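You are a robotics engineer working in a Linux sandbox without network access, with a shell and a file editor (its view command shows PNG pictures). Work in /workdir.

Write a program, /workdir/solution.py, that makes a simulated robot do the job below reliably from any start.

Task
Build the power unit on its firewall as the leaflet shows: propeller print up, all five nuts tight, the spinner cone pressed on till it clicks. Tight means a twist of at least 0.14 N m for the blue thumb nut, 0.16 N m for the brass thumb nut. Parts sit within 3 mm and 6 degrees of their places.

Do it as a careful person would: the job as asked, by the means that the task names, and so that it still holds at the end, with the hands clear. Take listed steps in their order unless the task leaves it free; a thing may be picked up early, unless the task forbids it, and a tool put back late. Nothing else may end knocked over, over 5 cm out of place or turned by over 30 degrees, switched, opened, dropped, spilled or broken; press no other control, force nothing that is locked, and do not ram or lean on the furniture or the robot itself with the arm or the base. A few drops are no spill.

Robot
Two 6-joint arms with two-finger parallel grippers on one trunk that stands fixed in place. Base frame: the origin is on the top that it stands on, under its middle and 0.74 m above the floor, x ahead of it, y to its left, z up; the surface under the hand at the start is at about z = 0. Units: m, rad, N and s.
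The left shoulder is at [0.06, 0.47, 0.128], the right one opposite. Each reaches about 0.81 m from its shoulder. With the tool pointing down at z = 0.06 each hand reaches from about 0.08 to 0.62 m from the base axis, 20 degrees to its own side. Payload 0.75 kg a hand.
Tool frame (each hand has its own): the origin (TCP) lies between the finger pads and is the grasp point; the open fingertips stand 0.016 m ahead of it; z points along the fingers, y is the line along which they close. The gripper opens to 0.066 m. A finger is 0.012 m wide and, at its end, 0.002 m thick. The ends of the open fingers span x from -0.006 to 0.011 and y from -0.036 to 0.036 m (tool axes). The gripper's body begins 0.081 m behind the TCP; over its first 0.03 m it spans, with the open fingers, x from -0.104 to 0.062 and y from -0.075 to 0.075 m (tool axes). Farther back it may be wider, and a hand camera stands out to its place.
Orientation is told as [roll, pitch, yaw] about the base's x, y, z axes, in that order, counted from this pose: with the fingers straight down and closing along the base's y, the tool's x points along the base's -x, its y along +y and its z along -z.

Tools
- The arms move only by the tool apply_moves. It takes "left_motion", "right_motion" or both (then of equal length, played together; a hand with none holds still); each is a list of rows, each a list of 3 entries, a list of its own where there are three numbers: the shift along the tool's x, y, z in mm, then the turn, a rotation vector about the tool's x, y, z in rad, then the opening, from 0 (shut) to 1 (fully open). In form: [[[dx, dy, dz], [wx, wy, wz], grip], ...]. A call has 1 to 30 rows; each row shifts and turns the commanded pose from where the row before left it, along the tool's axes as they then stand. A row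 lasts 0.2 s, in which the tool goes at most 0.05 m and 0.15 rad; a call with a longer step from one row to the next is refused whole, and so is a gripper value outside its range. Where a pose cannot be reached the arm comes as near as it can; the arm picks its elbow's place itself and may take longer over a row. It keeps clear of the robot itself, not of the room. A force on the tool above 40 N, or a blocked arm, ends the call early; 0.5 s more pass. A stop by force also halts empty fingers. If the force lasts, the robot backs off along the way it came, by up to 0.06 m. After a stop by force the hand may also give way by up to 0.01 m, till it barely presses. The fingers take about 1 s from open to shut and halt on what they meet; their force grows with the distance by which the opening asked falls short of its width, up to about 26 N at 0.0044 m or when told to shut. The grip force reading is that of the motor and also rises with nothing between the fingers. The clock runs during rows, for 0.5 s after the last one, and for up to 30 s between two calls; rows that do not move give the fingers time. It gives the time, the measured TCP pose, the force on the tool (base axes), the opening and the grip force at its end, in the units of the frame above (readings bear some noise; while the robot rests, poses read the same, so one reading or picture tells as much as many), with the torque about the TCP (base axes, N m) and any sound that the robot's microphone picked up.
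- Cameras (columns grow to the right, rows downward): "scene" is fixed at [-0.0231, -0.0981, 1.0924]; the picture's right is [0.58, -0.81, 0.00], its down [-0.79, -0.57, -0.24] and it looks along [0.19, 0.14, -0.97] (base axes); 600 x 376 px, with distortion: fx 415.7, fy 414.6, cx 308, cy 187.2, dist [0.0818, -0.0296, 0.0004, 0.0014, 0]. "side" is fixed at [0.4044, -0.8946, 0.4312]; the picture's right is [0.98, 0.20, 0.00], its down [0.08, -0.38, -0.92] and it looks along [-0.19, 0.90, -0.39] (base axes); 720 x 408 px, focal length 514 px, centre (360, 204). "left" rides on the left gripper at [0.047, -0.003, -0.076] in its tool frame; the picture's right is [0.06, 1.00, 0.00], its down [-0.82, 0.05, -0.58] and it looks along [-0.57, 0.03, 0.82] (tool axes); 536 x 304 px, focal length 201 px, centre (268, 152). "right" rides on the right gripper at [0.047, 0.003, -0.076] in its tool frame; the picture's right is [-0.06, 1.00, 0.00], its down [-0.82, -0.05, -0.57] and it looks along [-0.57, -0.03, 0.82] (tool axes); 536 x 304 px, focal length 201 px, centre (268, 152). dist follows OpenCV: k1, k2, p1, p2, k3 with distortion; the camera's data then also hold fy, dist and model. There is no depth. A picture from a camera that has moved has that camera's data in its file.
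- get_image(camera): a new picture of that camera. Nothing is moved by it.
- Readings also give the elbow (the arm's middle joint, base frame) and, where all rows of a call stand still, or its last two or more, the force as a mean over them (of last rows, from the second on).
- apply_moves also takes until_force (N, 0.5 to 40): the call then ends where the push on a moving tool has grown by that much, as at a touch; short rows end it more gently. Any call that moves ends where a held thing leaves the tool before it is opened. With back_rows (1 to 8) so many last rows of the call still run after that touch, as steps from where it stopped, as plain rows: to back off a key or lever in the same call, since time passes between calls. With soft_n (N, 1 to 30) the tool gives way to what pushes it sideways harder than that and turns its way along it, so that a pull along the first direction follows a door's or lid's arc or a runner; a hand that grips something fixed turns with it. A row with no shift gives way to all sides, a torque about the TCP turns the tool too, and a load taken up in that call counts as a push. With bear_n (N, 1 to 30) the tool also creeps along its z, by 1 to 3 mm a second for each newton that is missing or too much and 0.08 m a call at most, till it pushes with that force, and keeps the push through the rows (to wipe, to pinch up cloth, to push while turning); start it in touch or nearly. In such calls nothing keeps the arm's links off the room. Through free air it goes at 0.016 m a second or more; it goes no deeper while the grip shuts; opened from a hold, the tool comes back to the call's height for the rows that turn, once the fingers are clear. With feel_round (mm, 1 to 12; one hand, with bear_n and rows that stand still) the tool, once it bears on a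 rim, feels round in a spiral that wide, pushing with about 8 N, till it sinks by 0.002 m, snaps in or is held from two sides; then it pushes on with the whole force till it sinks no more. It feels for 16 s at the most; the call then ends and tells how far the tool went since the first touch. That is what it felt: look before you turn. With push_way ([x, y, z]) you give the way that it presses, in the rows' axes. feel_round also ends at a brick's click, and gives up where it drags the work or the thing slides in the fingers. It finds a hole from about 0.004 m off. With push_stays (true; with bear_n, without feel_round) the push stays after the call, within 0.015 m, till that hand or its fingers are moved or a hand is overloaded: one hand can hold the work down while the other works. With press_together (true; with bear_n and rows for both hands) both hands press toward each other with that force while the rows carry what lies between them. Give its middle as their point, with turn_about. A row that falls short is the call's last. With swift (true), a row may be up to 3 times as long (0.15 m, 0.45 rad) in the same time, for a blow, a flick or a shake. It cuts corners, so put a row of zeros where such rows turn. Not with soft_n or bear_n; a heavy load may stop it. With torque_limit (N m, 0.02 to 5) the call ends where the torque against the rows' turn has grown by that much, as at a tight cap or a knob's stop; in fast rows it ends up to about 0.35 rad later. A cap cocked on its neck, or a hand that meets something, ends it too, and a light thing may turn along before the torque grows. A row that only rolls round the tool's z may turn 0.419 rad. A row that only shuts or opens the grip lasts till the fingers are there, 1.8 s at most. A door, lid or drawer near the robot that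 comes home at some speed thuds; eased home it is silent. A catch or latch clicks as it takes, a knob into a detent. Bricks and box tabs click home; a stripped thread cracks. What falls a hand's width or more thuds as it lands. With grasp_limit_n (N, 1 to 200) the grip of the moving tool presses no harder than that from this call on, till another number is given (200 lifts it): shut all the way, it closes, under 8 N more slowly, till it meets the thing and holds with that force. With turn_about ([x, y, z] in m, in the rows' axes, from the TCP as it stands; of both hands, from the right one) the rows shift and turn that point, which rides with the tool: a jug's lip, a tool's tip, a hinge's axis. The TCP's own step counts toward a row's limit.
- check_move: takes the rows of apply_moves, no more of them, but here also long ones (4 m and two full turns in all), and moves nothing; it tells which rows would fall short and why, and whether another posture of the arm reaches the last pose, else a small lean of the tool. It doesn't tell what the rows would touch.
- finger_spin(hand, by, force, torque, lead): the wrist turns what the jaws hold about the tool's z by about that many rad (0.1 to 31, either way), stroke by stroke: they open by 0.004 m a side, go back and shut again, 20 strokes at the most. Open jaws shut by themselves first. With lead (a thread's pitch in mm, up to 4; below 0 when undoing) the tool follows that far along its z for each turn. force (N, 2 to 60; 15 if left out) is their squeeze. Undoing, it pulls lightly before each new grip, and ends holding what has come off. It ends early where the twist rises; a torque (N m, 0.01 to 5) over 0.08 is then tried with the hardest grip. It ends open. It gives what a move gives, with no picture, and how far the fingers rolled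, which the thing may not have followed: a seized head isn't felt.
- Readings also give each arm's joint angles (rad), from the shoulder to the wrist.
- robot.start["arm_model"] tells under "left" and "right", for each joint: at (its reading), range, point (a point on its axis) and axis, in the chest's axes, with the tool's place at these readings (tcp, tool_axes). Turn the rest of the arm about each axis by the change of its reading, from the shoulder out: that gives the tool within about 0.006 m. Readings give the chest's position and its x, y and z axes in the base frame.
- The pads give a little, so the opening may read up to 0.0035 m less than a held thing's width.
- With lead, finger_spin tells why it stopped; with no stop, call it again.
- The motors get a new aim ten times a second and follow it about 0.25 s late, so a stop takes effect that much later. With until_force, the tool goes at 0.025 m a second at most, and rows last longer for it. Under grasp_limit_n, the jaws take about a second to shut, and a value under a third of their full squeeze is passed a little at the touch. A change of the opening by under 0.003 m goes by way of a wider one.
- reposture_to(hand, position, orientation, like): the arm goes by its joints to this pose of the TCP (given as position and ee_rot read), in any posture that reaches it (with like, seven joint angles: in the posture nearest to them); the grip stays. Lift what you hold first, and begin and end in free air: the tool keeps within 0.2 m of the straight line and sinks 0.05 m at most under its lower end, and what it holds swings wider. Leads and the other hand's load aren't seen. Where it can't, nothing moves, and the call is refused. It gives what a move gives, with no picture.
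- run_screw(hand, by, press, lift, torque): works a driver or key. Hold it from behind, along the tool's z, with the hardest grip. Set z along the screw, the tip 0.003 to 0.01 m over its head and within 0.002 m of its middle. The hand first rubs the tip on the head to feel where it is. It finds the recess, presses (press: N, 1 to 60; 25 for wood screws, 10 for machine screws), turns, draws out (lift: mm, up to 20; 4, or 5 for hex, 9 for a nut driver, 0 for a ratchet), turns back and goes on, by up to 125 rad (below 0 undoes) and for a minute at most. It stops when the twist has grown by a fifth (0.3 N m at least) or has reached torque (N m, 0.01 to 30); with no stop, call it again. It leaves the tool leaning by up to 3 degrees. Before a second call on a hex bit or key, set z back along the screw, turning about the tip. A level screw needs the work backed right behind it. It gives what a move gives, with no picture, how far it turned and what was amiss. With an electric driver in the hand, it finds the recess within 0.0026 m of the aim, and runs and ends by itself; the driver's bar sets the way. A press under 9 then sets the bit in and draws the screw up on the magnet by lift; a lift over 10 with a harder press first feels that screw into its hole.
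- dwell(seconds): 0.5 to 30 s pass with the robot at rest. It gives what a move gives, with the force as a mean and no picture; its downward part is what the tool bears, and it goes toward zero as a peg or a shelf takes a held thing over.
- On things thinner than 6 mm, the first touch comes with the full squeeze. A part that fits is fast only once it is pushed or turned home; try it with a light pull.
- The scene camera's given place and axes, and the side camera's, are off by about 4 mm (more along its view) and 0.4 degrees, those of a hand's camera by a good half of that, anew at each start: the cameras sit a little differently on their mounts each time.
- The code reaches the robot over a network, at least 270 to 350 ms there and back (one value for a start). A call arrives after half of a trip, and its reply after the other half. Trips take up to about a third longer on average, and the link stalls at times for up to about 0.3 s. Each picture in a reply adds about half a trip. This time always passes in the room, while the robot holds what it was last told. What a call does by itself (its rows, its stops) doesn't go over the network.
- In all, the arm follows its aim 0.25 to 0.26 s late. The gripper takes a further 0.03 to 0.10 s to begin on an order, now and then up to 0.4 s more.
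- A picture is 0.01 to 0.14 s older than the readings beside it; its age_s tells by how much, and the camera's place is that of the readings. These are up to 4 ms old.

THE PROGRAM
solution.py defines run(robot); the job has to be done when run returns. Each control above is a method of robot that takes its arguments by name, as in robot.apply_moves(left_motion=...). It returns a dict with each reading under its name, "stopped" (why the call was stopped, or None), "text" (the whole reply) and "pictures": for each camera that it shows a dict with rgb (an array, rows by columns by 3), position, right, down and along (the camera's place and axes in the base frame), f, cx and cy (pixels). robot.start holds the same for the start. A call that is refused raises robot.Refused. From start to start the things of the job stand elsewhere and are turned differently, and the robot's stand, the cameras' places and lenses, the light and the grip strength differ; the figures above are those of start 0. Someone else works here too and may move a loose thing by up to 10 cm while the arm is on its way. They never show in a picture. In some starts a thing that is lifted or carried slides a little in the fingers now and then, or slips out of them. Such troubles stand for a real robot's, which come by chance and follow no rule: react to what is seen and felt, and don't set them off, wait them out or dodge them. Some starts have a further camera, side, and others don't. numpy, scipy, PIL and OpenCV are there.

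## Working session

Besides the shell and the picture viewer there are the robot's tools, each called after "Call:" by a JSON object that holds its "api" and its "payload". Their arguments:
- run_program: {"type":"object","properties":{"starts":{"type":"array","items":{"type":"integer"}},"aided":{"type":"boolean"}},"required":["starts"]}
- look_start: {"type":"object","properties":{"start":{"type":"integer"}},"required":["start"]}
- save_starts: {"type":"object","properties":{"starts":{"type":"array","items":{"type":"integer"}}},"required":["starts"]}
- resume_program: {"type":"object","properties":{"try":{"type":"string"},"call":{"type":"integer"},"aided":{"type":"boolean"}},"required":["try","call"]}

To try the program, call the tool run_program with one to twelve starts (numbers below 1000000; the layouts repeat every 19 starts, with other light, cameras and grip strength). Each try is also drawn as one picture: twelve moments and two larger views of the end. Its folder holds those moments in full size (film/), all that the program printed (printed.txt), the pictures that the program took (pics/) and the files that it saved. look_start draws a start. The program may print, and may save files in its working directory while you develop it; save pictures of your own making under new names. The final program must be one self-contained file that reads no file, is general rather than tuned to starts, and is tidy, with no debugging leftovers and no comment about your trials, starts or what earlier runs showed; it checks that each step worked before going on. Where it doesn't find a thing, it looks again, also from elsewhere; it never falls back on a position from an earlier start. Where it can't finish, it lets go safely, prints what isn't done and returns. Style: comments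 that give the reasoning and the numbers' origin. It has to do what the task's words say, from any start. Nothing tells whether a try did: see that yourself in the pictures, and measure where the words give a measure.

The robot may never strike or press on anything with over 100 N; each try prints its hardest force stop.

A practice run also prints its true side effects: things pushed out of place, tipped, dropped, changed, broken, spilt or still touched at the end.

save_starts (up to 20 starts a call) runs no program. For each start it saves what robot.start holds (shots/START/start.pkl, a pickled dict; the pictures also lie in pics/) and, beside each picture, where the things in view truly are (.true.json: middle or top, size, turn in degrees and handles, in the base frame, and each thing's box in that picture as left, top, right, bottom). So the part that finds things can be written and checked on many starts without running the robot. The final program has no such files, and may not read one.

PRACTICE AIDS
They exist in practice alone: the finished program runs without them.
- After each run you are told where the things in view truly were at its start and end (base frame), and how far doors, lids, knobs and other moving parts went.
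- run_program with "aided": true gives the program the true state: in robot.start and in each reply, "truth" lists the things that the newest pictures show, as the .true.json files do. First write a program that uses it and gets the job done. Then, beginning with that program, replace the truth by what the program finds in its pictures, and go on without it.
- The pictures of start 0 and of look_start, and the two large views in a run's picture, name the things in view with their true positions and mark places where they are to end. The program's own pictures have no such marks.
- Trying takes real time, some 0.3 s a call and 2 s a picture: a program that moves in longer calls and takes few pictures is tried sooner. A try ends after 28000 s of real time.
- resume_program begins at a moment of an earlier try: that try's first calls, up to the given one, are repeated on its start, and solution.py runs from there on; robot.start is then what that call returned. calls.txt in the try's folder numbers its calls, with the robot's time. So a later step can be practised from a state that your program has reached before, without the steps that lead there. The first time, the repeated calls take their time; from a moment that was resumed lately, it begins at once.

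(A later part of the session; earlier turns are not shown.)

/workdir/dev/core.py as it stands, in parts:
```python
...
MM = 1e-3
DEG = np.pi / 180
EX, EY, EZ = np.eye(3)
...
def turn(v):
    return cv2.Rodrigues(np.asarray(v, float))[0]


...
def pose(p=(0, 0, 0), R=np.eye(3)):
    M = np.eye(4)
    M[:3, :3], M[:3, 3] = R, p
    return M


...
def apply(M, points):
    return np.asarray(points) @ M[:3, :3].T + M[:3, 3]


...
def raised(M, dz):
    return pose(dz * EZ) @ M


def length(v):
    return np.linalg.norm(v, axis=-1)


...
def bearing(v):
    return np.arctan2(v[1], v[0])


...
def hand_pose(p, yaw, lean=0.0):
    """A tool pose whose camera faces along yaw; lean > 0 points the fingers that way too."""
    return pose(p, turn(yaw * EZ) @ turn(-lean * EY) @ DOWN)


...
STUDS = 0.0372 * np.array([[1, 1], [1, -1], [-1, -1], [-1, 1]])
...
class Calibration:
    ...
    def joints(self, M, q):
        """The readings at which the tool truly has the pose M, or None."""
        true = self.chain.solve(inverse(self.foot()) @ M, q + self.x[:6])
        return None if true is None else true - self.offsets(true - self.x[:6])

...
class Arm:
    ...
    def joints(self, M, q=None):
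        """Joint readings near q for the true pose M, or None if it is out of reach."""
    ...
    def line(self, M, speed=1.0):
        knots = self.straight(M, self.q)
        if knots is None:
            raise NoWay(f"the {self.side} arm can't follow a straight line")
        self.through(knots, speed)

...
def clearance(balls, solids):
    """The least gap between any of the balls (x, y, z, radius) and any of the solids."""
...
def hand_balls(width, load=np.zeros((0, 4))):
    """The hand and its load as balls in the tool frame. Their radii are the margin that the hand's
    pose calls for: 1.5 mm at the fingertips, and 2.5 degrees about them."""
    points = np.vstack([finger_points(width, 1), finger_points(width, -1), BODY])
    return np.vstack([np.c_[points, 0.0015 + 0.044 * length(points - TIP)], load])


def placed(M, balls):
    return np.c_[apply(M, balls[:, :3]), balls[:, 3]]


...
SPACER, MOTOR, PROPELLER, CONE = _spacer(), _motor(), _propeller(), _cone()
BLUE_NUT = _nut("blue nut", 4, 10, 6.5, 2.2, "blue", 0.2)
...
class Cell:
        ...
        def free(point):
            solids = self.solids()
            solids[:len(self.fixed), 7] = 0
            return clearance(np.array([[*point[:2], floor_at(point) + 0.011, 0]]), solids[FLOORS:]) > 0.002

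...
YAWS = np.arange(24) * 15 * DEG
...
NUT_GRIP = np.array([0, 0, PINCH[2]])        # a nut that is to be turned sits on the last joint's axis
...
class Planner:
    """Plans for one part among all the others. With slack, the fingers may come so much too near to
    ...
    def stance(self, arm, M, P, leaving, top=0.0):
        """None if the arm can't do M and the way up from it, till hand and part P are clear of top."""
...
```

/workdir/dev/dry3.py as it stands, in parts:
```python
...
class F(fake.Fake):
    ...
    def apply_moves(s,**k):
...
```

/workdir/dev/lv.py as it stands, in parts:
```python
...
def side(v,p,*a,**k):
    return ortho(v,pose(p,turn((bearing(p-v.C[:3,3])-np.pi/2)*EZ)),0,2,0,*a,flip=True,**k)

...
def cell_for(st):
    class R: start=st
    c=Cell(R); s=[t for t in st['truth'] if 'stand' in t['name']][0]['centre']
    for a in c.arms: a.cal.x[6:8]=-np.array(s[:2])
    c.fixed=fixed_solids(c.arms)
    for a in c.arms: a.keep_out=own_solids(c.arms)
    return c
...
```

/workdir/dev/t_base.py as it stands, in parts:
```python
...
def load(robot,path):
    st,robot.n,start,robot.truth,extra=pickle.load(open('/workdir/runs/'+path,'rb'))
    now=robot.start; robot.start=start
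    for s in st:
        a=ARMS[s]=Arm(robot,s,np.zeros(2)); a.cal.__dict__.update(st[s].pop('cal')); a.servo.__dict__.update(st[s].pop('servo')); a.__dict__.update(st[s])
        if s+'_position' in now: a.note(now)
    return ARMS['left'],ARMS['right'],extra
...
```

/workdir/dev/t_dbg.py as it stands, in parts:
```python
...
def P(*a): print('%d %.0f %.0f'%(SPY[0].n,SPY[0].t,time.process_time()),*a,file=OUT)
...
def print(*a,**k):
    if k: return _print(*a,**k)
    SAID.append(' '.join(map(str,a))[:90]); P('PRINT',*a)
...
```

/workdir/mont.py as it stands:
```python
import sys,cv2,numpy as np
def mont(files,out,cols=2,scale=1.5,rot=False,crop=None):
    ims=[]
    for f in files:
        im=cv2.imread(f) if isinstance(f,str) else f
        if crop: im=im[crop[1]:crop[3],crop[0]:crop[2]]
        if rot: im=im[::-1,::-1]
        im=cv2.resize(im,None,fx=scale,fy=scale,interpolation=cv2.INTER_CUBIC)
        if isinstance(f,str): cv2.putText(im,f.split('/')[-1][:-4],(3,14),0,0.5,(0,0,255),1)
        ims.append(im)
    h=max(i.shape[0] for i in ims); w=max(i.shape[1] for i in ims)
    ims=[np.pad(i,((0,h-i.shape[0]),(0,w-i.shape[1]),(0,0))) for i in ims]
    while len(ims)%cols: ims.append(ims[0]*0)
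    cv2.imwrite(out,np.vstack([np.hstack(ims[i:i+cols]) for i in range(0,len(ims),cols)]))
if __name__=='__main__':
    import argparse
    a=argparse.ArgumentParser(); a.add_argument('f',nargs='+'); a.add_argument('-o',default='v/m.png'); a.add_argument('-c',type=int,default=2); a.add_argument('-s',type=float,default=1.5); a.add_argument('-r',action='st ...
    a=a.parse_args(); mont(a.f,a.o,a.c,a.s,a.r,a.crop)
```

```bash
cd /workdir && python3 - <<'E'
import pickle,glob
for L in range(19):
    st,ps=pickle.load(open('v/lay%d.pkl'%L,'rb'))
    print(L,[t['centre'][:2] for t in st['truth'] if 'stand' in t['name']][0],end='; ')
E
echo; awk '/SCREW blue nut \[37.2, 37.2/{f=1} /STEP backplate/{f=0} f' runs/018_start100/out.txt | cut -c1-150 | head -75
```

```text
0 [0.327, -0.01]; 1 [0.377, 0.04]; 2 [0.327, -0.01]; 3 [0.327, -0.01]; 4 [0.327, -0.01]; 5 [0.377, -0.06]; 6 [0.327, -0.01]; 7 [0.377, 0.04]; 8 [0.327, -0.01]; 9 [0.377, -0.06]; 10 [0.327, 0.04]; 11 [0.327, 0.04]; 12 [0.377, -0.06]; 13 [0.377, 0.09]; 14 [0.377, -0.01]; 15 [0.377, 0.09]; 16 [0.327, -0.01]; 17 [0.377, -0.06]; 18 [0.377, -0.06]; 
629 1263 47 SCREW blue nut [37.2, 37.2, 68.0]
633 1271 48      glide to z 81.0 off [0.6, -0.3, -1.1] F [3.2, 3.8, -2.1]
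634 1272 48      glide to z 77.0 off [1.0, -0.2, -1.1] F [13.5, 17.0, 1.9]
635 1273 48      glide to z 77.0 off [0.6, -0.8, -0.7] F [13.3, 16.6, 2.5]
636 1274 48      glide to z 77.0 off [0.5, -0.7, -0.3] F [-0.7, 0.9, -4.2]
640 1280 48      glide to z 77.0 off [0.4, -1.0, -2.1] F [9.7, 11.5, 2.4]
641 1281 48      glide to z 77.0 off [0.5, -0.5, -0.7] F [-6.5, -7.7, -3.0]
643 1283 48     regrip z 68.00 off [-0.3, 0.4, -0.2] 0.0182
644 1287 48      roll 5.60 True at 2.80 tw 0.001 tip [-0.2, 0.3, -1.0] F [3.8, 2.6, -0.2] 0.0182
648 1294 48      glide to z 76.3 off [-1.0, 0.5, -4.5] F [5.7, 6.7, -0.6]
649 1296 48      glide to z 76.3 off [-0.9, 0.4, 0.1] F [-6.1, -7.6, -3.3]
650 1297 48      glide to z 76.3 off [-0.9, -0.1, -1.2] F [9.5, 12.6, 2.6]
652 1299 48     regrip z 67.29 off [-0.9, 0.2, -1.1] 0.0182
653 1303 48      roll 5.60 True at 2.79 tw 0.017 tip [-0.5, -0.0, -1.6] F [8.8, 9.8, 6.7] 0.0182
658 1311 48     regrip z 66.58 off [1.1, 1.4, 5.4] 0.0181
659 1313 48    >>  stopped in row 5 (right hand): the held thing left the tool
659 1313 48      roll 5.58 False at -1.67 tw 0.007 tip [0.9, 1.3, 7.2] F [-9.1, -10.6, -3.4] 0.0
661 1316 48      glide to z 75.4 off [1.2, 0.9, 7.8] F [-2.0, -3.0, -0.8]
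662 1317 48      glide to z 75.4 off [0.4, -0.5, -1.4] F [8.9, 10.9, 2.1]
664 1320 48      roll 1.38 True at -0.31 tw -0.009 tip [0.3, -0.6, -4.1] F [8.4, 10.9, 0.9] 0.0251
665 1321 48      glide to z 75.4 off [0.5, -1.8, -9.1] F [2.1, 2.3, 0.9]
666 1323 48      glide to z 75.4 off [0.9, -0.6, 2.4] F [-8.4, -10.4, -4.0]
667 1324 48      glide to z 75.4 off [0.9, 0.0, 2.5] F [4.8, 7.0, 3.0]
668 1325 48      glide to z 75.4 off [0.3, 0.0, 0.1] F [6.9, 8.3, 3.2]
670 1327 48     regrip z 66.44 off [-0.1, 0.7, 3.0] 0.0181
671 1329 48      roll 0.06 True at -0.25 tw 0.022 tip [-0.2, 0.6, 2.9] F [10.5, 12.2, 8.5] 0.0181
672 1330 48      roll 0.06 True at -0.19 tw 0.052 tip [-0.2, 0.6, 2.9] F [11.4, 14.8, 7.4] 0.0181
673 1331 48      roll 0.06 True at -0.13 tw 0.011 tip [-0.3, 0.6, 2.9] F [4.7, 4.6, 0.7] 0.0181
674 1332 48      roll 0.06 True at -0.07 tw 0.017 tip [-0.2, 0.6, 3.0] F [-8.8, -12.4, -1.9] 0.0181
675 1334 48      roll 0.06 True at -0.01 tw 0.010 tip [-0.2, 0.6, 3.0] F [3.3, 1.6, 0.1] 0.0181
676 1335 48      roll 0.06 True at 0.05 tw 0.039 tip [-0.2, 0.6, 2.9] F [2.7, 1.7, -0.2] 0.0181
677 1336 48      roll 0.06 True at 0.11 tw 0.047 tip [-0.3, 0.6, 3.0] F [-2.3, -3.1, -0.2] 0.0181
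678 1337 48      roll 0.06 True at 0.17 tw 0.047 tip [-0.2, 0.6, 3.0] F [-2.2, -4.3, 0.0] 0.0181
679 1338 48      roll 0.06 True at 0.23 tw 0.007 tip [-0.2, 0.7, 3.2] F [-3.1, -4.1, -0.1] 0.0181
680 1340 48      roll 0.06 True at 0.29 tw 0.049 tip [-0.2, 0.6, 3.1] F [1.6, 2.4, -0.5] 0.0181
681 1341 48      roll 0.06 True at 0.35 tw 0.037 tip [-0.2, 0.8, 3.2] F [-10.7, -15.0, -3.8] 0.0181
682 1342 48      roll 0.06 True at 0.41 tw 0.027 tip [-0.2, 0.8, 3.2] F [-10.2, -15.0, -4.3] 0.0181
682 1342 48   tighten False
684 1345 48      glide to z 75.4 off [-0.2, 0.6, 0.0] F [9.4, 12.8, -0.3]
687 1349 48      glide to z 75.4 off [-1.3, 0.4, -0.3] F [3.3, 4.1, 0.5]
688 1350 48      glide to z 75.4 off [-0.8, 0.6, 0.3] F [-7.8, -9.7, -2.2]
689 1352 48      glide to z 75.4 off [-1.0, 0.5, -1.8] F [7.9, 10.6, 2.7]
690 1353 48      glide to z 75.4 off [-0.9, 0.4, -1.7] F [-5.2, -6.7, -3.6]
692 1355 48     regrip z 66.44 off [-0.8, 0.2, -2.3] 0.0182
693 1359 48      roll 5.60 True at 2.79 tw 0.019 tip [-0.3, -0.1, -2.7] F [-9.8, -10.7, -5.4] 0.0182
698 1367 48     regrip z 65.72 off [-0.5, 0.6, -0.7] 0.0182
699 1371 48      roll 5.59 True at 2.79 tw 0.017 tip [-0.3, 0.4, -1.1] F [-4.3, -5.9, -2.0] 0.0182
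703 1378 48      glide to z 74.0 off [-0.1, 0.1, 0.8] F [7.9, 9.7, 2.1]
705 1380 48     regrip z 65.01 off [-0.5, 0.5, 0.6] 0.0183
706 1384 48      roll 5.59 True at 2.78 tw 0.029 tip [-0.2, 0.2, -0.0] F [-13.2, -14.6, -5.9] 0.0183
710 1391 48      glide to z 73.3 off [-0.2, -0.1, -1.3] F [-4.4, -6.8, -4.1]
711 1392 48      glide to z 73.3 off [0.0, -0.2, -0.8] F [-3.9, -4.7, -3.3]
713 1394 48     regrip z 64.30 off [-0.7, 0.3, -0.3] 0.0183
714 1398 48      roll 5.60 True at 2.78 tw -0.002 tip [-0.4, 0.2, -0.7] F [-13.1, -16.0, -4.5] 0.0183
716 1401 48      glide to z 72.6 off [1.1, 0.7, 4.0] F [5.4, 6.3, 0.8]
717 1402 48      glide to z 72.6 off [1.0, 0.9, 1.0] F [7.3, 10.2, 2.8]
720 1408 48      glide to z 72.6 off [-0.3, -1.7, -5.0] F [1.4, 3.0, -2.3]
721 1410 48      glide to z 72.6 off [0.5, -0.6, 1.8] F [-5.7, -7.3, -3.6]
722 1411 48      glide to z 72.6 off [0.8, -0.2, 2.0] F [3.0, 4.3, 0.6]
723 1412 48      glide to z 72.6 off [0.9, 0.1, 0.6] F [8.3, 10.9, 2.9]
725 1414 48     regrip z 63.59 off [0.0, 0.8, 1.4] 0.0183
726 1416 48      roll 2.36 True at -0.45 tw 0.034 tip [-0.3, 0.4, 1.0] F [7.9, 9.7, 3.0] 0.0183
727 1421 48      roll 1.00 True at 0.55 tw 0.191 tip [-0.9, 0.5, 1.6] F [-10.8, -14.1, -4.8] 0.0181
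731 1426 48      glide to z 72.2 off [-0.7, -0.2, -2.8] F [-4.5, -6.5, -0.3]
732 1427 48      glide to z 72.2 off [-0.7, -0.2, -0.8] F [-9.6, -10.5, -4.3]
734 1429 48     regrip z 63.17 off [-0.6, -0.3, 0.1] 0.0182
735 1430 48      roll 0.06 True at -0.25 tw 0.191 tip [-0.7, -0.3, 0.1] F [7.6, 9.1, 1.8] 0.0182
736 1432 48      roll 0.06 True at -0.19 tw 0.230 tip [-0.8, -0.4, 0.1] F [0.5, 0.6, -3.3] 0.0182
737 1433 48      roll 0.06 True at -0.13 tw 0.190 tip [-0.8, -0.4, 0.2] F [1.3, -0.3, 0.6] 0.0181
738 1434 48      roll 0.06 True at -0.07 tw 0.167 tip [-0.8, -0.6, 0.5] F [-11.0, -13.5, -8.1] 0.0181
739 1435 48      roll 0.06 True at -0.01 tw 0.167 tip [-1.0, -0.7, 0.4] F [-11.3, -13.8, -12.0] 0.0181
740 1436 48      roll 0.06 True at 0.05 tw 0.203 tip [-1.4, -1.1, 0.2] F [10.4, 11.8, 7.2] 0.0179
741 1438 48      roll 0.06 True at 0.10 tw 0.190 tip [-1.8, -1.2, 0.1] F [1.6, 1.0, 0.9] 0.0181
742 1439 48      roll 0.06 True at 0.17 tw 0.208 tip [-1.6, -0.7, 0.2] F [-9.7, -11.2, -3.6] 0.0182
743 1440 48      roll 0.06 True at 0.23 tw 0.218 tip [-1.9, -0.9, 0.3] F [-11.3, -15.4, -5.0] 0.0183
```

```bash
cd /workdir && cat dev/sub.py && cat > dev/k2.py <<'E'
from lv import *
for L in (7,5,14):
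    st,ps=pickle.load(open('v/lay%d.pkl'%L,'rb')); c=cell_for(st)
    nuts=[p for p in c.parts if p.kind is BLUE_NUT]; sp=[p for p in c.parts if p.kind is SPACER]
    for p,s,xy in zip(nuts,sp,STUDS): p.pose=pose([*xy,0.068]); p.fitted=True; s.pose=pose([*xy,0.034]); s.fitted=True
    m=[p for p in c.parts if p.kind is MOTOR][0]; m.pose=pose([0,0,0.059]); m.fitted=True
    balls=hand_balls(0.025)
    for nut in nuts[:2]:
        pl=Planner(c,nut); P=nut.pose
        for arm in c.arms:
            out=bearing(P[:3,3]-arm.shoulder); print(L,P[:2,3],arm.side,'dist %.3f'%length((P[:3,3]-arm.shoulder)[:2]),'span %.3f'%arm.span)
            for lean in (0,2,4,5.5,7):
                row=[]
                for dy in (-30,-15,0,15,30):
                    M=hand_pose(apply(P,0.008*EZ),out+dy*DEG,lean*DEG)@pose(-NUT_GRIP); q=arm.joints(M); s=pl.stance(arm,M,P,True)
                    gap=min(clearance(placed(raised(M,-0.005)@pose(R=turn(a*EZ)),balls),pl.solids) for a in YAWS)
                    row.append('q2 %s %s gap %.1f'%('%.2f'%q[2] if q is not None else '--',s and '%.1f'%s.cost,gap/MM))
                print('   ',lean,' | '.join(row))
E
timeout 100 python3 dev/k2.py
```

```text
def sub(f,a,b,n=1):
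    f='/workdir/src/'+f if '/' not in f else f
    s=open(f).read(); assert s.count(a)>=1,(f,a); assert n==0 or s.count(a)==n,(f,a,s.count(a)); open(f,'w').write(s.replace(a,b))
7 [0.04 0.04] left dist 0.529 span 0.606
    0 q2 1.04 None gap -2.1 | q2 1.04 0.7 gap -2.1 | q2 1.04 0.2 gap -2.1 | q2 1.04 0.0 gap -2.1 | q2 1.04 None gap -2.1
    2 q2 1.09 None gap -1.8 | q2 1.09 0.9 gap -1.9 | q2 1.10 0.1 gap -2.0 | q2 1.09 0.0 gap -2.1 | q2 1.09 None gap -2.3
    4 q2 1.13 0.7 gap -1.6 | q2 1.14 0.9 gap -1.8 | q2 1.15 0.0 gap -2.0 | q2 1.15 0.1 gap -2.3 | q2 1.13 None gap -2.5
    5.5 q2 1.17 0.4 gap -1.4 | q2 1.18 0.9 gap -1.7 | q2 1.19 0.0 gap -2.0 | q2 1.18 0.3 gap -2.3 | q2 1.17 None gap -3.3
    7 q2 1.20 0.1 gap -1.3 | q2 1.22 0.8 gap -1.7 | q2 1.22 0.0 gap -2.1 | q2 1.22 0.4 gap -2.5 | q2 1.20 1.6 gap -4.2
7 [0.04 0.04] right dist 0.652 span 0.606
    0 q2 -- None gap -2.1 | q2 -- None gap -2.1 | q2 -- None gap -2.1 | q2 -- None gap -2.1 | q2 -- None gap -2.1
    2 q2 -- None gap -3.1 | q2 -- None gap -3.3 | q2 -- None gap -3.1 | q2 -- None gap -2.9 | q2 -- None gap -2.7
    4 q2 -- None gap -5.4 | q2 -- None gap -5.7 | q2 -- None gap -5.4 | q2 -- None gap -4.6 | q2 -- None gap -3.9
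    5.5 q2 -- None gap -6.6 | q2 -- None gap -7.1 | q2 -- None gap -6.8 | q2 -- None gap -5.9 | q2 -- None gap -5.5
    7 q2 -- None gap -7.5 | q2 -- None gap -8.9 | q2 -- None gap -8.1 | q2 -- None gap -7.4 | q2 -- None gap -6.7
7 [ 0.04 -0.04] left dist 0.586 span 0.606
    0 q2 -- None gap -2.1 | q2 -- None gap -2.1 | q2 -- None gap -2.1 | q2 -- None gap -2.1 | q2 -- None gap -2.1
    2 q2 0.43 None gap -2.5 | q2 0.45 None gap -2.7 | q2 0.46 None gap -2.7 | q2 0.45 None gap -2.5 | q2 0.43 None gap -2.5
    4 q2 0.57 None gap -4.7 | q2 0.59 1.9 gap -5.2 | q2 0.60 1.8 gap -5.1 | q2 0.59 1.9 gap -4.8 | q2 0.57 None gap -5.0
    5.5 q2 0.64 1.5 gap -5.9 | q2 0.67 1.3 gap -6.7 | q2 0.68 1.2 gap -6.5 | q2 0.67 1.3 gap -6.1 | q2 0.64 1.5 gap -6.6
    7 q2 0.71 1.2 gap -6.9 | q2 0.74 0.8 gap -8.1 | q2 0.75 0.7 gap -7.4 | q2 0.74 0.8 gap -6.8 | q2 0.71 1.0 gap -7.9
7 [ 0.04 -0.04] right dist 0.591 span 0.606
    0 q2 -- None gap -2.1 | q2 -- None gap -2.1 | q2 -- None gap -2.1 | q2 -- None gap -2.1 | q2 -- None gap -2.1
    2 q2 -- None gap -2.3 | q2 -- None gap -2.2 | q2 -- None gap -2.0 | q2 -- None gap -1.9 | q2 -- None gap -1.8
    4 q2 0.49 None gap -2.7 | q2 0.52 None gap -2.2 | q2 0.53 None gap -2.0 | q2 0.52 None gap -1.8 | q2 0.49 None gap -1.6
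    5.5 q2 0.58 2.8 gap -2.7 | q2 0.61 2.1 gap -2.3 | q2 0.62 1.6 gap -1.9 | q2 0.61 2.7 gap -1.6 | q2 0.58 2.1 gap -1.4
    7 q2 0.65 2.0 gap -3.2 | q2 0.69 1.5 gap -2.3 | q2 0.70 1.0 gap -1.9 | q2 0.69 2.0 gap -1.5 | q2 0.65 1.4 gap -1.2
5 [0.04 0.04] left dist 0.607 span 0.606
    0 q2 -- None gap -2.1 | q2 -- None gap -2.1 | q2 -- None gap -2.1 | q2 -- None gap -2.1 | q2 -- None gap -2.1
    2 q2 -- None gap -1.8 | q2 -- None gap -1.9 | q2 -- None gap -2.0 | q2 -- None gap -2.1 | q2 -- None gap -2.3
    4 q2 -- None gap -1.5 | q2 -- None gap -1.8 | q2 -- None gap -2.0 | q2 -- None gap -2.2 | q2 -- None gap -2.5
    5.5 q2 -- None gap -1.3 | q2 -- None gap -1.6 | q2 -- None gap -1.9 | q2 -- None gap -2.3 | q2 -- None gap -2.6
    7 q2 -- None gap -1.1 | q2 0.39 None gap -1.5 | q2 0.42 None gap -1.9 | q2 0.39 None gap -2.3 | q2 -- None gap -3.2
5 [0.04 0.04] right dist 0.571 span 0.606
    0 q2 0.61 1.7 gap -2.1 | q2 0.61 1.7 gap -2.1 | q2 0.61 1.7 gap -2.1 | q2 0.61 1.7 gap -2.1 | q2 0.61 1.7 gap -2.1
    2 q2 0.70 1.1 gap -2.8 | q2 0.71 1.0 gap -2.9 | q2 0.72 0.9 gap -2.7 | q2 0.71 1.0 gap -2.5 | q2 0.70 1.1 gap -2.4
    4 q2 0.78 0.6 gap -5.3 | q2 0.80 0.4 gap -5.3 | q2 0.80 0.3 gap -4.8 | q2 0.80 0.4 gap -4.8 | q2 0.78 0.6 gap -4.5
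    5.5 q2 0.83 0.3 gap -6.7 | q2 0.85 0.2 gap -6.7 | q2 0.86 0.1 gap -5.8 | q2 0.85 0.2 gap -6.4 | q2 0.83 0.3 gap -6.0
    7 q2 0.88 0.1 gap -8.2 | q2 0.90 0.0 gap -7.8 | q2 0.91 0.0 gap -6.4 | q2 0.90 0.0 gap -7.6 | q2 0.88 0.1 gap -7.1
5 [ 0.04 -0.04] left dist 0.669 span 0.606
    0 q2 -- None gap -2.0 | q2 -- None gap -2.0 | q2 -- None gap -2.0 | q2 -- None gap -2.0 | q2 -- None gap -2.0
    2 q2 -- None gap -2.5 | q2 -- None gap -2.7 | q2 -- None gap -3.0 | q2 -- None gap -3.2 | q2 -- None gap -3.1
    4 q2 -- None gap -4.1 | q2 -- None gap -4.6 | q2 -- None gap -5.1 | q2 -- None gap -5.6 | q2 -- None gap -5.5
    5.5 q2 -- None gap -5.6 | q2 -- None gap -6.2 | q2 -- None gap -6.4 | q2 -- None gap -7.1 | q2 -- None gap -6.9
    7 q2 -- None gap -6.5 | q2 -- None gap -7.7 | q2 -- None gap -7.4 | q2 -- None gap -8.8 | q2 -- None gap -8.1
5 [ 0.04 -0.04] right dist 0.514 span 0.606
    0 q2 1.15 None gap -2.0 | q2 1.15 0.0 gap -2.0 | q2 1.15 0.2 gap -2.0 | q2 1.15 0.5 gap -2.0 | q2 1.15 None gap -2.0
    2 q2 1.19 None gap -2.4 | q2 1.20 0.0 gap -2.2 | q2 1.20 0.1 gap -2.0 | q2 1.20 0.7 gap -1.9 | q2 1.19 None gap -1.8
    4 q2 1.23 None gap -2.7 | q2 1.24 0.0 gap -2.3 | q2 1.25 0.0 gap -2.1 | q2 1.24 0.8 gap -1.8 | q2 1.23 0.9 gap -1.6
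    5.5 q2 1.26 None gap -3.0 | q2 1.28 0.2 gap -2.4 | q2 1.28 0.0 gap -2.1 | q2 1.28 0.8 gap -1.8 | q2 1.26 0.6 gap -1.5
    7 q2 1.29 None gap -4.2 | q2 1.31 0.3 gap -2.5 | q2 1.31 0.0 gap -2.1 | q2 1.31 0.8 gap -1.7 | q2 1.29 0.3 gap -1.3
14 [0.04 0.04] left dist 0.567 span 0.606
    0 q2 0.67 None gap -2.1 | q2 0.67 2.5 gap -2.1 | q2 0.67 1.3 gap -2.1 | q2 0.67 1.3 gap -2.1 | q2 0.67 None gap -2.1
    2 q2 0.75 1.4 gap -1.8 | q2 0.76 1.8 gap -1.9 | q2 0.76 0.6 gap -2.0 | q2 0.76 0.8 gap -2.2 | q2 0.75 2.1 gap -2.3
    4 q2 0.82 0.6 gap -1.6 | q2 0.83 1.4 gap -1.8 | q2 0.84 0.2 gap -2.0 | q2 0.83 0.5 gap -2.2 | q2 0.82 1.6 gap -2.7
    5.5 q2 0.87 0.2 gap -1.4 | q2 0.89 1.1 gap -1.6 | q2 0.89 0.0 gap -2.0 | q2 0.89 0.4 gap -2.3 | q2 0.87 1.3 gap -3.1
    7 q2 0.91 0.1 gap -1.2 | q2 0.94 0.9 gap -1.5 | q2 0.94 0.0 gap -2.0 | q2 0.94 0.4 gap -2.4 | q2 0.91 1.0 gap -3.3
14 [0.04 0.04] right dist 0.610 span 0.606
    0 q2 -- None gap -2.1 | q2 -- None gap -2.1 | q2 -- None gap -2.1 | q2 -- None gap -2.1 | q2 -- None gap -2.1
    2 q2 -- None gap -2.7 | q2 -- None gap -3.0 | q2 -- None gap -3.1 | q2 -- None gap -3.0 | q2 -- None gap -2.8
    4 q2 -- None gap -4.5 | q2 -- None gap -5.3 | q2 -- None gap -5.6 | q2 -- None gap -5.3 | q2 -- None gap -4.5
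    5.5 q2 -- None gap -5.9 | q2 -- None gap -6.4 | q2 -- None gap -7.0 | q2 -- None gap -6.6 | q2 -- None gap -5.3
    7 q2 -- None gap -6.8 | q2 -- None gap -7.2 | q2 -- None gap -8.6 | q2 -- None gap -8.0 | q2 -- None gap -6.2
14 [ 0.04 -0.04] left dist 0.627 span 0.606
    0 q2 -- None gap -2.1 | q2 -- None gap -2.1 | q2 -- None gap -2.1 | q2 -- None gap -2.1 | q2 -- None gap -2.1
    2 q2 -- None gap -2.8 | q2 -- None gap -3.0 | q2 -- None gap -3.2 | q2 -- None gap -3.2 | q2 -- None gap -3.0
    4 q2 -- None gap -4.2 | q2 -- None gap -5.1 | q2 -- None gap -5.7 | q2 -- None gap -5.6 | q2 -- None gap -5.0
    5.5 q2 -- None gap -5.1 | q2 -- None gap -6.2 | q2 -- None gap -7.0 | q2 -- None gap -6.9 | q2 -- None gap -5.9
    7 q2 -- None gap -6.6 | q2 -- None gap -7.3 | q2 -- None gap -8.8 | q2 -- None gap -8.1 | q2 -- None gap -6.3
14 [ 0.04 -0.04] right dist 0.551 span 0.606
    0 q2 0.85 None gap -2.1 | q2 0.85 0.2 gap -2.1 | q2 0.85 0.3 gap -2.1 | q2 0.84 1.2 gap -2.1 | q2 0.84 None gap -2.1
    2 q2 0.91 None gap -2.3 | q2 0.91 0.0 gap -2.2 | q2 0.92 0.0 gap -2.0 | q2 0.91 1.1 gap -1.9 | q2 0.91 0.9 gap -1.8
    4 q2 0.96 1.5 gap -2.5 | q2 0.98 0.2 gap -2.2 | q2 0.98 0.0 gap -2.0 | q2 0.98 1.1 gap -1.8 | q2 0.96 0.5 gap -1.6
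    5.5 q2 1.00 1.4 gap -3.3 | q2 1.02 0.3 gap -2.3 | q2 1.03 0.0 gap -2.0 | q2 1.02 1.0 gap -1.7 | q2 1.00 0.1 gap -1.4
    7 q2 1.04 1.2 gap -3.8 | q2 1.06 0.4 gap -2.4 | q2 1.07 0.0 gap -2.0 | q2 1.06 0.9 gap -1.6 | q2 1.04 0.1 gap -1.2
```

```bash
cd /workdir && cat > dev/k3.py <<'E'
from lv import *
import re,glob
for d in sorted(glob.glob('runs/%s_start*'%sys.argv[1])):
    st,L=pickle.load(open(d+'/log.pkl','rb')); C=[l for l in L if l[0] not in('view','fit')]
    if len(sys.argv)>2 and d.split('start')[1] not in sys.argv[2:]: continue
    print(d); line=''; free=[]; gf=0
    for l in open(d+'/out.txt'):
        w=l.split()
        if 'SCREW' in l: line=l.split('SCREW')[1].strip()[:5]+':'; free=[]; tws=[]
        m=re.search(r'roll (\S+) (True|False) at (\S+) tw (\S+) tip (\[.*?\])',l)
        if m:
            a=float(m.group(1)); t=float(m.group(4)); k,o=C[int(w[0])-1][1:]; side='left' if 'left_motion' in k else 'right'
            if a==0.06: line+=' %d'%round(t*100); gf=o[side+'_grasp_force']; tws.append(t)
            elif a>3: free.append(t)
            elif m.group(2)=='False' or t>0.11: line+=' <%s %d>'%(m.group(2)[0],round(t*100))
        if 'regrip' in l and line and line[-1] not in ':': line+=' |'; tws.append(0)
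        if 'tighten' in l:
            tws=np.array([0]+tws); print('  ',side[0],'gf %.0f free %.3f most %.3f'%(gf,np.mean(free or [0]),((tws[1:]+tws[:-1])/2).max()),line,w[-1]); line='     :'; tws=[]
E
timeout 200 python3 dev/k3.py 018
```

```text
runs/018_start100
   r gf 33 free 0.010 most 0.234 blue : <T 13> | 13 21 15 19 15 21 19 21 23 24 18 15 True
   r gf 33 free 0.032 most 0.207 blue : <F -11> | 17 9 15 12 16 21 18 22 19 14 17 25 True
   r gf 33 free 0.020 most 0.247 blue : <F -11> | 16 22 17 17 18 13 23 26 True
   r gf 33 free 0.008 most 0.047 blue : 2 5 1 2 1 4 5 5 1 5 4 3 False
   r gf 33 free 0.013 most 0.213      : <T 19> | 19 23 19 17 17 20 19 21 22 21 17 17 True
   r gf 33 free 0.007 most 0.310 brass: 23 18 19 30 32 True
runs/018_start102
   r gf 33 free 0.022 most 0.079 blue : <T 12> | 5 -1 2 1 7 4 2 9 4 9 6 3 FalseTraceback (most recent call last):
  File "/workdir/dev/k3.py", line 18, in <module>
    tws=np.array([0]+tws); print('  ',side[0],'gf %.0f free %.3f most %.3f'%(gf,np.mean(free or [0]),((tws[1:]+tws[:-1])/2).max()),line,w[-1]); line='     :'; tws=[]
                                                                                                     ~~~~~~~~~~~~~~~~~~~~~~~~~~^^
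    return umr_maximum(a, axis, None, out, keepdims, initial, where)
ValueError: zero-size array to reduction operation maximum which has no identity
```

```bash
cd /workdir && sed -i "s/np.array(\[0\]+tws)/np.array([0,0]+tws)/" dev/k3.py && timeout 200 python3 dev/k3.py 018 | tail -n +11
```

```text
runs/018_start103
   r gf 29 free 0.035 most 0.207 blue : <T 16> | 18 19 14 12 8 10 9 13 11 19 14 20 | 17 14 16 13 16 20 19 23 16 13 11 11 True
   r gf 29 free 0.026 most 0.230 blue : <T 22> | 21 19 13 18 16 18 20 20 26 18 15 11 True
   l gf 28 free 0.019 most 0.256 blue : <T 20> | 14 25 26 True
   l gf 29 free 0.047 most 0.206 blue : <T 14> | 9 19 21 20 15 13 10 9 11 13 15 17 True
   r gf 29 free 0.026 most 0.276 brass: <F -18> | 22 28 28 True
runs/018_start106
   l gf 33 free 0.015 most 0.243 blue : <T 16> | 10 14 16 24 24 True
   r gf 32 free 0.029 most 0.252 blue : <T 18> | 20 20 24 27 True
   l gf 33 free 0.022 most 0.255 blue : <T 19> | 14 19 18 19 12 23 21 30 True
   l gf 33 free 0.026 most 0.239 blue : <T 12> | 17 18 19 18 13 21 15 26 22 24 23 15 True
   l gf 33 free 0.019 most 0.271 brass: <F -18> | 19 9 19 26 28 True
runs/018_start107
   r gf 25 free 0.032 most 0.190 blue : <T 20> | 12 7 8 12 12 12 16 16 10 14 16 22 | 14 13 18 19 19 9 13 9 10 12 10 15 | 10 12 11 16 12 13 17 19 15 13 11 12 True
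   r gf 25 free 0.012 most 0.191 blue : <T 14> | 14 15 16 16 14 18 16 16 8 7 10 12 | 9 11 7 12 13 16 15 12 12 18 18 20 | 21 15 16 10 10 6 9 11 17 16 14 14 True
   r gf 25 free 0.016 most 0.215 blue : <T 22> | 7 8 9 14 15 9 17 8 10 7 18 16 | 14 8 19 19 23 20 12 5 12 8 20 15 True
   r gf 25 free 0.029 most 0.176 blue : <T 11> | 7 11 12 12 16 12 13 17 11 15 13 22 | 9 9 15 19 16 17 12 10 2 12 14 16 | 13 15 12 12 16 13 14 19 16 14 16 12 True
   r gf 25 free 0.018 most 0.246 brass: <F -15> | 26 24 16 13 10 14 22 17 22 18 17 15 True
runs/018_start108
   l gf 33 free 0.036 most 0.260 blue : <F -16> | 26 26 True
   l gf 33 free 0.026 most 0.267 blue : <T 15> | 17 25 28 True
   l gf 33 free 0.036 most 0.295 blue : <F -10> | 18 25 21 24 22 24 18 27 32 True
   l gf 33 free 0.027 most 0.251 blue : <F -19> | 19 15 19 15 22 28 True
   l gf 33 free -0.011 most 0.303 brass: 26 20 16 17 28 33 True
runs/018_start112
   r gf 33 free 0.019 most 0.248 blue : <F -20> | 24 22 20 18 10 19 15 18 23 27 True
   r gf 33 free 0.022 most 0.264 blue : <F -15> | 24 29 True
   r gf 34 free 0.020 most 0.253 blue : <F -22> | 22 21 22 28 True
   r gf 33 free -0.001 most 0.245 blue : <F -13> | 13 17 19 21 22 27 True
   r gf 33 free -0.010 most 0.261 brass: 17 24 28 True
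runs/018_start113
   r gf 33 free 0.037 most 0.255 blue : <F -15> | 10 19 24 19 22 19 12 16 25 26 True
   r gf 33 free 0.035 most 0.238 blue : <F -12> | 16 16 18 20 18 15 21 21 26 21 20 10 True
   r gf 33 free -0.004 most 0.230 blue : <F -10> | 18 25 21 21 19 16 24 22 20 18 17 16 True
   r gf 33 free 0.028 most 0.225 blue : <F -13> | 13 3 7 15 17 24 19 20 12 14 24 22 True
   r gf 33 free -0.010 most 0.269 brass: 11 12 19 26 27 True
runs/018_start95
   r gf 28 free 0.030 most 0.254 blue : <T 17> | 20 22 29 True
   r gf 28 free 0.020 most 0.227 blue : <T 20> | 19 20 22 18 16 19 20 21 24 18 20 17 True
   l gf 28 free 0.037 most 0.237 blue : <T 13> | 16 14 17 11 19 13 18 19 17 17 15 14 | 10 16 18 15 16 21 20 24 24 14 12 10 True
   l gf 28 free 0.025 most 0.247 blue : <T 20> | 11 20 15 20 18 20 13 13 16 20 24 26 True
   r gf 28 free 0.002 most 0.282 brass: 18 21 20 26 26 30 True
runs/018_start97
   r gf 32 free 0.024 most 0.244 blue : <T 14> | 14 21 25 24 True
   r gf 32 free 0.023 most 0.202 blue : <T 20> | 7 12 14 18 16 20 19 21 19 19 18 23 True
   l gf 32 free 0.016 most 0.243 blue : <T 15> | 17 15 18 20 24 25 True
   l gf 32 free 0.006 most 0.229 blue : <T 20> | 19 14 18 17 20 15 21 25 21 25 20 12 True
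   r gf 32 free -0.013 most 0.263 brass: 4 -5 -6 10 21 11 6 9 -3 17 21 8 | 23 30 True
runs/018_start98
   r gf 33 free 0.039 most 0.253 blue : <F -21> | 18 13 21 25 26 True
   r gf 33 free 0.025 most 0.242 blue : <T 13> | 22 19 25 24 True
   l gf 33 free 0.041 most 0.273 blue : <T 12> | 15 11 11 19 19 18 24 24 23 21 26 28 True
   l gf 33 free 0.044 most 0.253 blue : <T 14> | 17 20 21 25 20 20 21 29 True
runs/018_start99
   r gf 28 free 0.032 most 0.255 blue : <T 25> | 13 8 13 16 20 18 18 19 19 15 16 21 | 19 13 23 28 True
   r gf 28 free 0.005 most 0.221 blue : <T 12> | 13 18 14 18 17 20 22 22 18 23 15 11 True
   l gf 28 free 0.029 most 0.238 blue : <F -9> | 11 12 10 7 21 18 18 20 19 20 25 23 True
   l gf 28 free 0.029 most 0.223 blue : <F -10> | 10 12 14 19 20 20 22 18 11 20 22 23 True
   r gf 28 free 0.040 most 0.293 brass: <F -14> | 11 16 17 25 27 25 22 20 23 28 31 True
```

```bash
cd /workdir && cat dev/f4.py; cat > dev/k4.py <<'E'
from lv import *
import re,glob
rows=[]
for d in sorted(sum([glob.glob('runs/%s_start*'%a) for a in sys.argv[1:]],[])):
    st,L=pickle.load(open(d+'/log.pkl','rb')); C=[l for l in L if l[0] not in('view','fit')]
    V=[l[2] for l in L if l[0]=='view' and l[2].get('truth')]
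    s=np.r_[[t for t in st['truth'] if 'stand' in t['name']][0]['centre'][:2],0]
    eps=[]
    for l in open(d+'/out.txt'):
        w=l.split()
        if 'SCREW' in l: eps.append(dict(n=int(w[0]),name=w[4],xy=np.array(eval(l[l.index('['):]))[:2]*MM,tw=[0,0],gf=0,end=int(w[0])))
        m=re.search(r'roll 0.06 \S+ at \S+ tw (\S+)',l)
        if m and eps:
            k,o=C[int(w[0])-1][1:]; side='left' if 'left_motion' in k else 'right'
            eps[-1]['tw'].append(float(m.group(1))); eps[-1]['gf']=o[side+'_grasp_force']; eps[-1]['end']=int(w[0])
    out=[]
    for e in eps:
        def at(v):
            c=[t for t in v['truth'] if e['name'] in t['name'] and length((np.array(t['centre'])-s)[:2]-e['xy'])<0.006]
            return c[0] if c else None
        b=[at(v) for v in V if v['n']<e['n']+8 and at(v)]; a=[at(v) for v in V if v['n']>e['end'] and at(v)]
        tw=np.array(e['tw'])
        if a and b: out.append('%s %3d most %.2f'%(e['name'][:2],(b[-1]['yaw']-a[0]['yaw'])%360,((tw[1:]+tw[:-1])/2).max())); 
    print(d[-8:],'gf %.0f'%eps[-1]['gf'] if eps else '',' | '.join(out))
E
timeout 250 python3 dev/k4.py 018
```

```text
from lv import *
import glob,re,sys
for d in sorted(glob.glob('runs/%s_start*'%sys.argv[1])):
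    st,L=pickle.load(open(d+'/log.pkl','rb'))
    stand=[t for t in st['truth'] if 'stand' in t['name']][0]
    hist={}
    for l in L:
        if l[0]=='view' and l[2]['truth']:
            for t in l[2]['truth']:
                if 'thumb' in t['name']:
                    p=np.array(t['centre'])-np.r_[stand['centre'][:2],0]
                    if p[2]>0.06 and abs(p[:2]).max()<0.05 and l[2]['tag'] in('spin_down','on_pin'):
                        key=tuple(np.sign(np.round(p[:2]/0.037)).astype(int))
                        v=(round(p[2]*1000),round(t['yaw']))
                        h=hist.setdefault(key,[])
                        if not h or h[-1]!=v: h.append(v)
    print(d[-2:],*['%s'%(h[-4:],) for h in hist.values()],sep='\n   ')
start100 gf 33 bl  79 most 0.23 | bl  22 most 0.21 | bl  21 most 0.25 | bl  19 most 0.21 | br   6 most 0.31
start102 gf 0 bl 343 most 0.08 | bl   0 most 0.00 | bl   0 most 0.00 | bl   0 most 0.00 | bl   0 most 0.00 | bl   0 most 0.00
start103 gf 29 bl  80 most 0.21 | bl  17 most 0.23 | bl  15 most 0.26 | bl  18 most 0.21 | br   9 most 0.28
start106 gf 33 bl  16 most 0.24 | bl  18 most 0.25 | bl  18 most 0.25 | bl  81 most 0.24 | br 304 most 0.27
start107 gf 25 bl  19 most 0.19 | bl  18 most 0.20 | bl  32 most 0.21 | bl  32 most 0.18 | br  48 most 0.25
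start108 gf 33 bl  56 most 0.26 | bl  78 most 0.27 | bl  43 most 0.30 | bl  35 most 0.25 | br   8 most 0.30
start112 gf 33 bl  38 most 0.25 | bl  19 most 0.26 | bl 341 most 0.25 | bl  20 most 0.25 | br 355 most 0.26
start113 gf 33 bl  24 most 0.26 | bl  24 most 0.24 | bl  40 most 0.23 | bl  19 most 0.23 | br 353 most 0.27
_start95 gf 28 bl  74 most 0.25 | bl  17 most 0.23 | bl  75 most 0.24 | bl  17 most 0.25 | br 350 most 0.28
_start97 gf 32 bl  19 most 0.24 | bl  18 most 0.20 | bl  17 most 0.24 | bl  22 most 0.23 | br 354 most 0.26
_start98 gf 33 bl  38 most 0.25 | bl  16 most 0.24 | bl  37 most 0.27 | bl  21 most 0.25
_start99 gf 28 bl  38 most 0.26 | bl  19 most 0.22 | bl 278 most 0.24 | bl  43 most 0.22 | br  37 most 0.29
```

```bash
cd /workdir && grep -n -B3 -m1 "roll 0.06" runs/018_start107/out.txt; n=$(grep -m1 "roll 0.06" runs/018_start107/out.txt | cut -d' ' -f1); grep -E "^ *($((n-2))|$((n-1))|$n)\b" runs/018_start107/calls.txt | cut -c1-200; python3 - <<'E'
import pickle,glob
for d in sorted(glob.glob('/workdir/runs/01[3-8]_start*')):
    try: st,L=pickle.load(open(d+'/log.pkl','rb'))
    except Exception as e: continue
    g=[max(o.get('left_grasp_force',0),o.get('right_grasp_force',0)) for n,k,o in L if n=='apply_moves']
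    g=[x for x in g if x>15]
    if g: print(d.split('/')[-1][4:],sorted(g)[len(g)*3//4],end='; ')
E
```

```text
582-421 943 43      glide to z 72.0 off [-0.3, 0.3, 0.7] F [2.7, 4.6, 0.3]
583-424 948 43      glide to z 72.0 off [0.1, -0.6, 0.5] F [-6.3, -8.2, 0.0]
584-426 950 43     regrip z 63.04 off [-0.0, -0.1, 0.8] 0.0185
585:427 951 43      roll 0.06 True at -0.25 tw 0.121 tip [-0.1, -0.1, 0.8] F [2.5, 2.1, -0.4] 0.0185
425 948.6 s apply_moves
426 949.9 s apply_moves
427 951.1 s apply_moves
start76 33.2; start77 33.1; start80 30.2; start81 33.2; start82 23.1; start85 33.2; start86 33.2; start88 33.2; start89 30.2; start90 33.2; start91 33.2; start92 33.2; start100 33.2; start102 33.2; start103 29.2; start106 33.2; start107 25.2; start108 33.2; start112 33.2; start113 33.2; start95 28.2; start97 32.2; start98 33.2; start99 28.2; 
```

```bash
cd /workdir && grep -E "roll|SCREW|PRINT|END" runs/015_start82/out.txt | tail -40 | cut -c1-140; cp solution.py v/sol_018.py; cat > solution.py <<'E'
import numpy as np
def run(robot):
    out=open('out.txt','w',buffering=1); S='right'
    def P(*a): print(*a,file=out)
    def tw(o):
        r,p,y=o[S+'_ee_rot']; return o[S+'_torque'][2]
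    def mv(rows,**k):
        o=robot.apply_moves(**{S+'_motion':rows},**k); return o
    def roll(a,step,g,**k):
        n=int(round(abs(a)/step)); return mv([[[0,0,0],[0,0,a/n],g]]*n,**k)
    def yaw():
        o=robot.get_image(camera=S); c=[t for t in o['truth'] if 'blue' in t['name']]
        t=min(c,key=lambda t:abs(t['centre'][0]-0.34)+abs(t['centre'][1]+0.097)); return t['yaw'],t['centre']
    q=lambda o:o[S+'_joint angles'][6]
    o=robot.start; q0=q(o); P('start',yaw(),q0,o[S+'_position'])
    def back(o):
        o=mv([[[0,0,0],[0,0,0],0.38]])
        d=q(o)-q0
        o=roll(-abs(d),0.2,0.38) if abs(d)>0.2 else o
        return mv([[[0,0,0],[0,0,0],0]])
    for step,lim in [(0.04,0.12),(0.04,0.14),(0.04,0.16),(0.04,0.18),(0.04,0.2),(0.11,0.16),(0.11,0.18),(0.11,0.2),(0.11,0.23),(0.3,0.18),(0.3,0.21),(0.3,0.25)]:
        o=roll(0.66 if step<0.2 else 1.2,step,0,torque_limit=lim)
        P(step,lim,'stopped' if o['stopped'] else 'NO','turned %.2f tw %.3f'%(q(o)-q0,tw(o)),o[S+'_position'],o[S+'_opening'],yaw(),o['stopped'])
        o=back(o)
    for t in (0.14,0.17,0.2):
        o=robot.finger_spin(hand=S,by=1.0,torque=t,force=60)
        P('spin',t,[l for l in o['text'].split('\n') if not l.startswith(('left','chest'))],yaw())
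E
```

```text
125 273 15 PRINT the spacer has been moved; trying again
357 758 34 SCREW blue nut [-37.2, -37.2, 68.0]
368 784 35      roll 5.60 True at 2.78 tw -0.011 tip [0.7, -0.1, 0.4] F [0.2, -1.2, -0.5] 0.0185
373 794 35      roll 5.60 True at 2.78 tw 0.029 tip [0.7, -0.4, -0.5] F [3.4, 5.5, 0.0] 0.0184
378 806 35      roll 5.60 True at 2.78 tw 0.012 tip [0.7, -0.2, -1.4] F [1.7, 1.6, 0.5] 0.0184
383 817 35      roll 5.59 True at 2.78 tw 0.014 tip [0.8, -0.1, -2.1] F [0.6, -0.4, 0.9] 0.0184
388 828 35      roll 5.60 True at 2.78 tw 0.021 tip [0.7, 0.0, -2.8] F [-1.7, -2.6, -1.4] 0.018
393 839 35      roll 5.60 True at 2.78 tw 0.001 tip [0.7, -0.8, -4.2] F [3.4, 5.1, 2.3] 0.0184
398 850 35      roll 5.60 False at 2.39 tw -0.116 tip [-0.6, 2.9, -4.0] F [0.2, 2.8, 0.0] 0.018
403 859 35      roll 0.06 True at -0.86 tw 0.138 tip [0.8, -1.0, -4.2] F [2.8, 2.7, 2.9] 0.0184
404 860 35      roll 0.06 True at -0.80 tw 0.186 tip [1.0, -1.3, -4.3] F [1.7, 0.7, 2.5] 0.0184
405 862 35      roll 0.06 True at -0.73 tw 0.196 tip [1.1, -1.8, -4.4] F [1.8, 2.1, 2.8] 0.0184
406 863 35      roll 0.06 True at -0.68 tw 0.168 tip [1.4, -2.3, -4.3] F [-0.5, -3.2, 0.7] 0.0182
407 864 35      roll 0.06 True at -0.62 tw 0.159 tip [1.4, -2.9, -4.2] F [-2.5, -8.4, 1.1] 0.0184
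408 866 35      roll 0.06 True at -0.55 tw 0.108 tip [1.0, -3.6, -4.1] F [-0.2, -3.2, 6.0] 0.0182
409 868 35      roll 0.06 True at -0.49 tw 0.144 tip [0.9, -4.1, -4.1] F [-2.4, -7.6, 1.7] 0.018
410 869 35      roll 0.06 True at -0.44 tw 0.205 tip [0.7, -4.6, -4.3] F [-2.3, -6.0, 3.5] 0.018
411 871 35      roll 3.24 False at 1.33 tw -0.004 tip [-12.9, -0.1, -4.1] F [1.8, 3.7, 0.9] 0.0
416 878 35      roll 0.06 True at -0.86 tw 0.133 tip [0.7, 0.7, -1.7] F [-1.9, -4.0, 0.0] 0.018
417 880 35      roll 0.06 True at -0.80 tw 0.149 tip [0.8, 0.5, -1.7] F [1.6, 0.7, 4.2] 0.018
418 881 35      roll 0.06 True at -0.73 tw 0.118 tip [0.8, 0.2, -1.9] F [-2.2, -4.1, 0.8] 0.0182
419 883 35      roll 0.06 True at -0.67 tw 0.126 tip [0.9, -0.3, -1.9] F [-1.5, -5.3, 0.7] 0.0184
420 884 35      roll 0.06 True at -0.62 tw 0.198 tip [1.1, -0.5, -1.8] F [-1.9, -5.4, -0.2] 0.0184
421 886 35      roll 0.06 True at -0.56 tw 0.199 tip [1.2, -0.9, -1.8] F [-5.8, -11.6, 0.0] 0.0184
422 887 35      roll 0.06 True at -0.50 tw 0.206 tip [1.2, -1.9, -2.1] F [-0.3, -4.1, 5.0] 0.0184
423 889 35      roll 0.06 True at -0.44 tw 0.175 tip [1.1, -2.4, -2.1] F [-0.7, -6.7, 7.5] 0.0184
424 891 35      roll 3.24 False at 1.20 tw 0.062 tip [-11.2, 0.2, -2.6] F [1.5, 4.4, 1.0] 0.0
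428 897 35 PRINT the fingers don't hold the blue nut; trying again
430 901 35 SCREW blue nut [-37.2, -37.2, 63.0]
440 919 35 PRINT the fingers don't hold the blue nut; trying again
442 922 35 SCREW blue nut [-37.2, -37.2, 63.0]
451 940 36 PRINT the fingers don't hold the blue nut; trying again
453 943 36 SCREW blue nut [-37.2, -37.2, 63.0]
462 961 36 PRINT the fingers don't hold the blue nut; trying again
462 961 36 PRINT Stopped: a blue nut could not be tightened.
463 968 36 PRINT Not done: blue nut, backplate, propeller, washer, brass nut, cone.
463 968 36 END
```

Call:
{"api": "resume_program", "payload": {"try": "018_start107", "call": 426, "aided": true}}

```text
start 107: the program ran to its end; ended at 1103 s after 67 calls; force stops 0; side effects: none; picture: runs/019_start107/film.png
truly, at the start (base frame, m): motor spacer middle [0.204, 0.116, 0.025], turned 115.0 degrees; motor spacer middle [0.261, 0.001, 0.025], turned -177.0 degrees; motor spacer middle [0.475, 0.006, 0.025], turned 108.0 degrees; motor spacer middle [0.218, -0.244, 0.025], turned -102.0 degrees; electric motor middle [0.463, 0.141, 0.051], turned 144.0 degrees; spinner backplate middle [0.267, -0.21, 0.024], turned -90.0 degrees; wooden propeller middle [0.447, -0.32, 0.028], turned -84.0 degrees; propeller washer middle [0.267, -0.295, 0.024], turned -90.0 degrees; blue thumb nut middle [0.239, 0.335, 0.018], turned 54.0 degrees; blue thumb nut middle [0.167, 0.267, 0.006], turned -157.0 degrees; blue thumb nut middle [0.551, 0.348, 0.006], turned 20.0 degrees; blue thumb nut middle [0.487, 0.273, 0.018], turned 16.0 degrees; brass thumb nut middle [0.356, -0.303, 0.018], turned -141.0 degrees; spinner cone middle [0.271, -0.487, 0.04], turned -85.0 degrees; firewall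 stand middle [0.377, -0.06, 0.044], turned -90.0 degrees; power unit project board middle [0.357, -0.06, 0.014], turned -90.0 degrees
truly, at the end (base frame, m): motor spacer middle [0.414, -0.022, 0.047], turned 94.0 degrees; motor spacer middle [0.414, -0.097, 0.046], turned 165.0 degrees; motor spacer middle [0.34, -0.023, 0.046], turned 91.0 degrees; motor spacer middle [0.34, -0.097, 0.046], turned -109.0 degrees; electric motor middle [0.377, -0.06, 0.098], turned 90.0 degrees; spinner backplate middle [0.267, -0.21, 0.024], turned -90.0 degrees; wooden propeller middle [0.447, -0.32, 0.028], turned -84.0 degrees; propeller washer middle [0.267, -0.295, 0.024], turned -90.0 degrees; blue thumb nut middle [0.414, -0.023, 0.074], turned -92.0 degrees; blue thumb nut middle [0.34, -0.023, 0.074], turned 10.0 degrees; blue thumb nut middle [0.414, -0.097, 0.074], turned -133.0 degrees; blue thumb nut middle [0.34, -0.097, 0.069], turned -31.0 degrees; brass thumb nut middle [0.356, -0.303, 0.018], turned -141.0 degrees; spinner cone middle [0.271, -0.487, 0.04], turned -85.0 degrees; firewall stand middle [0.377, -0.06, 0.044], turned -90.0 degrees; power unit project board middle [0.357, -0.06, 0.014], turned -90.0 degrees
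```

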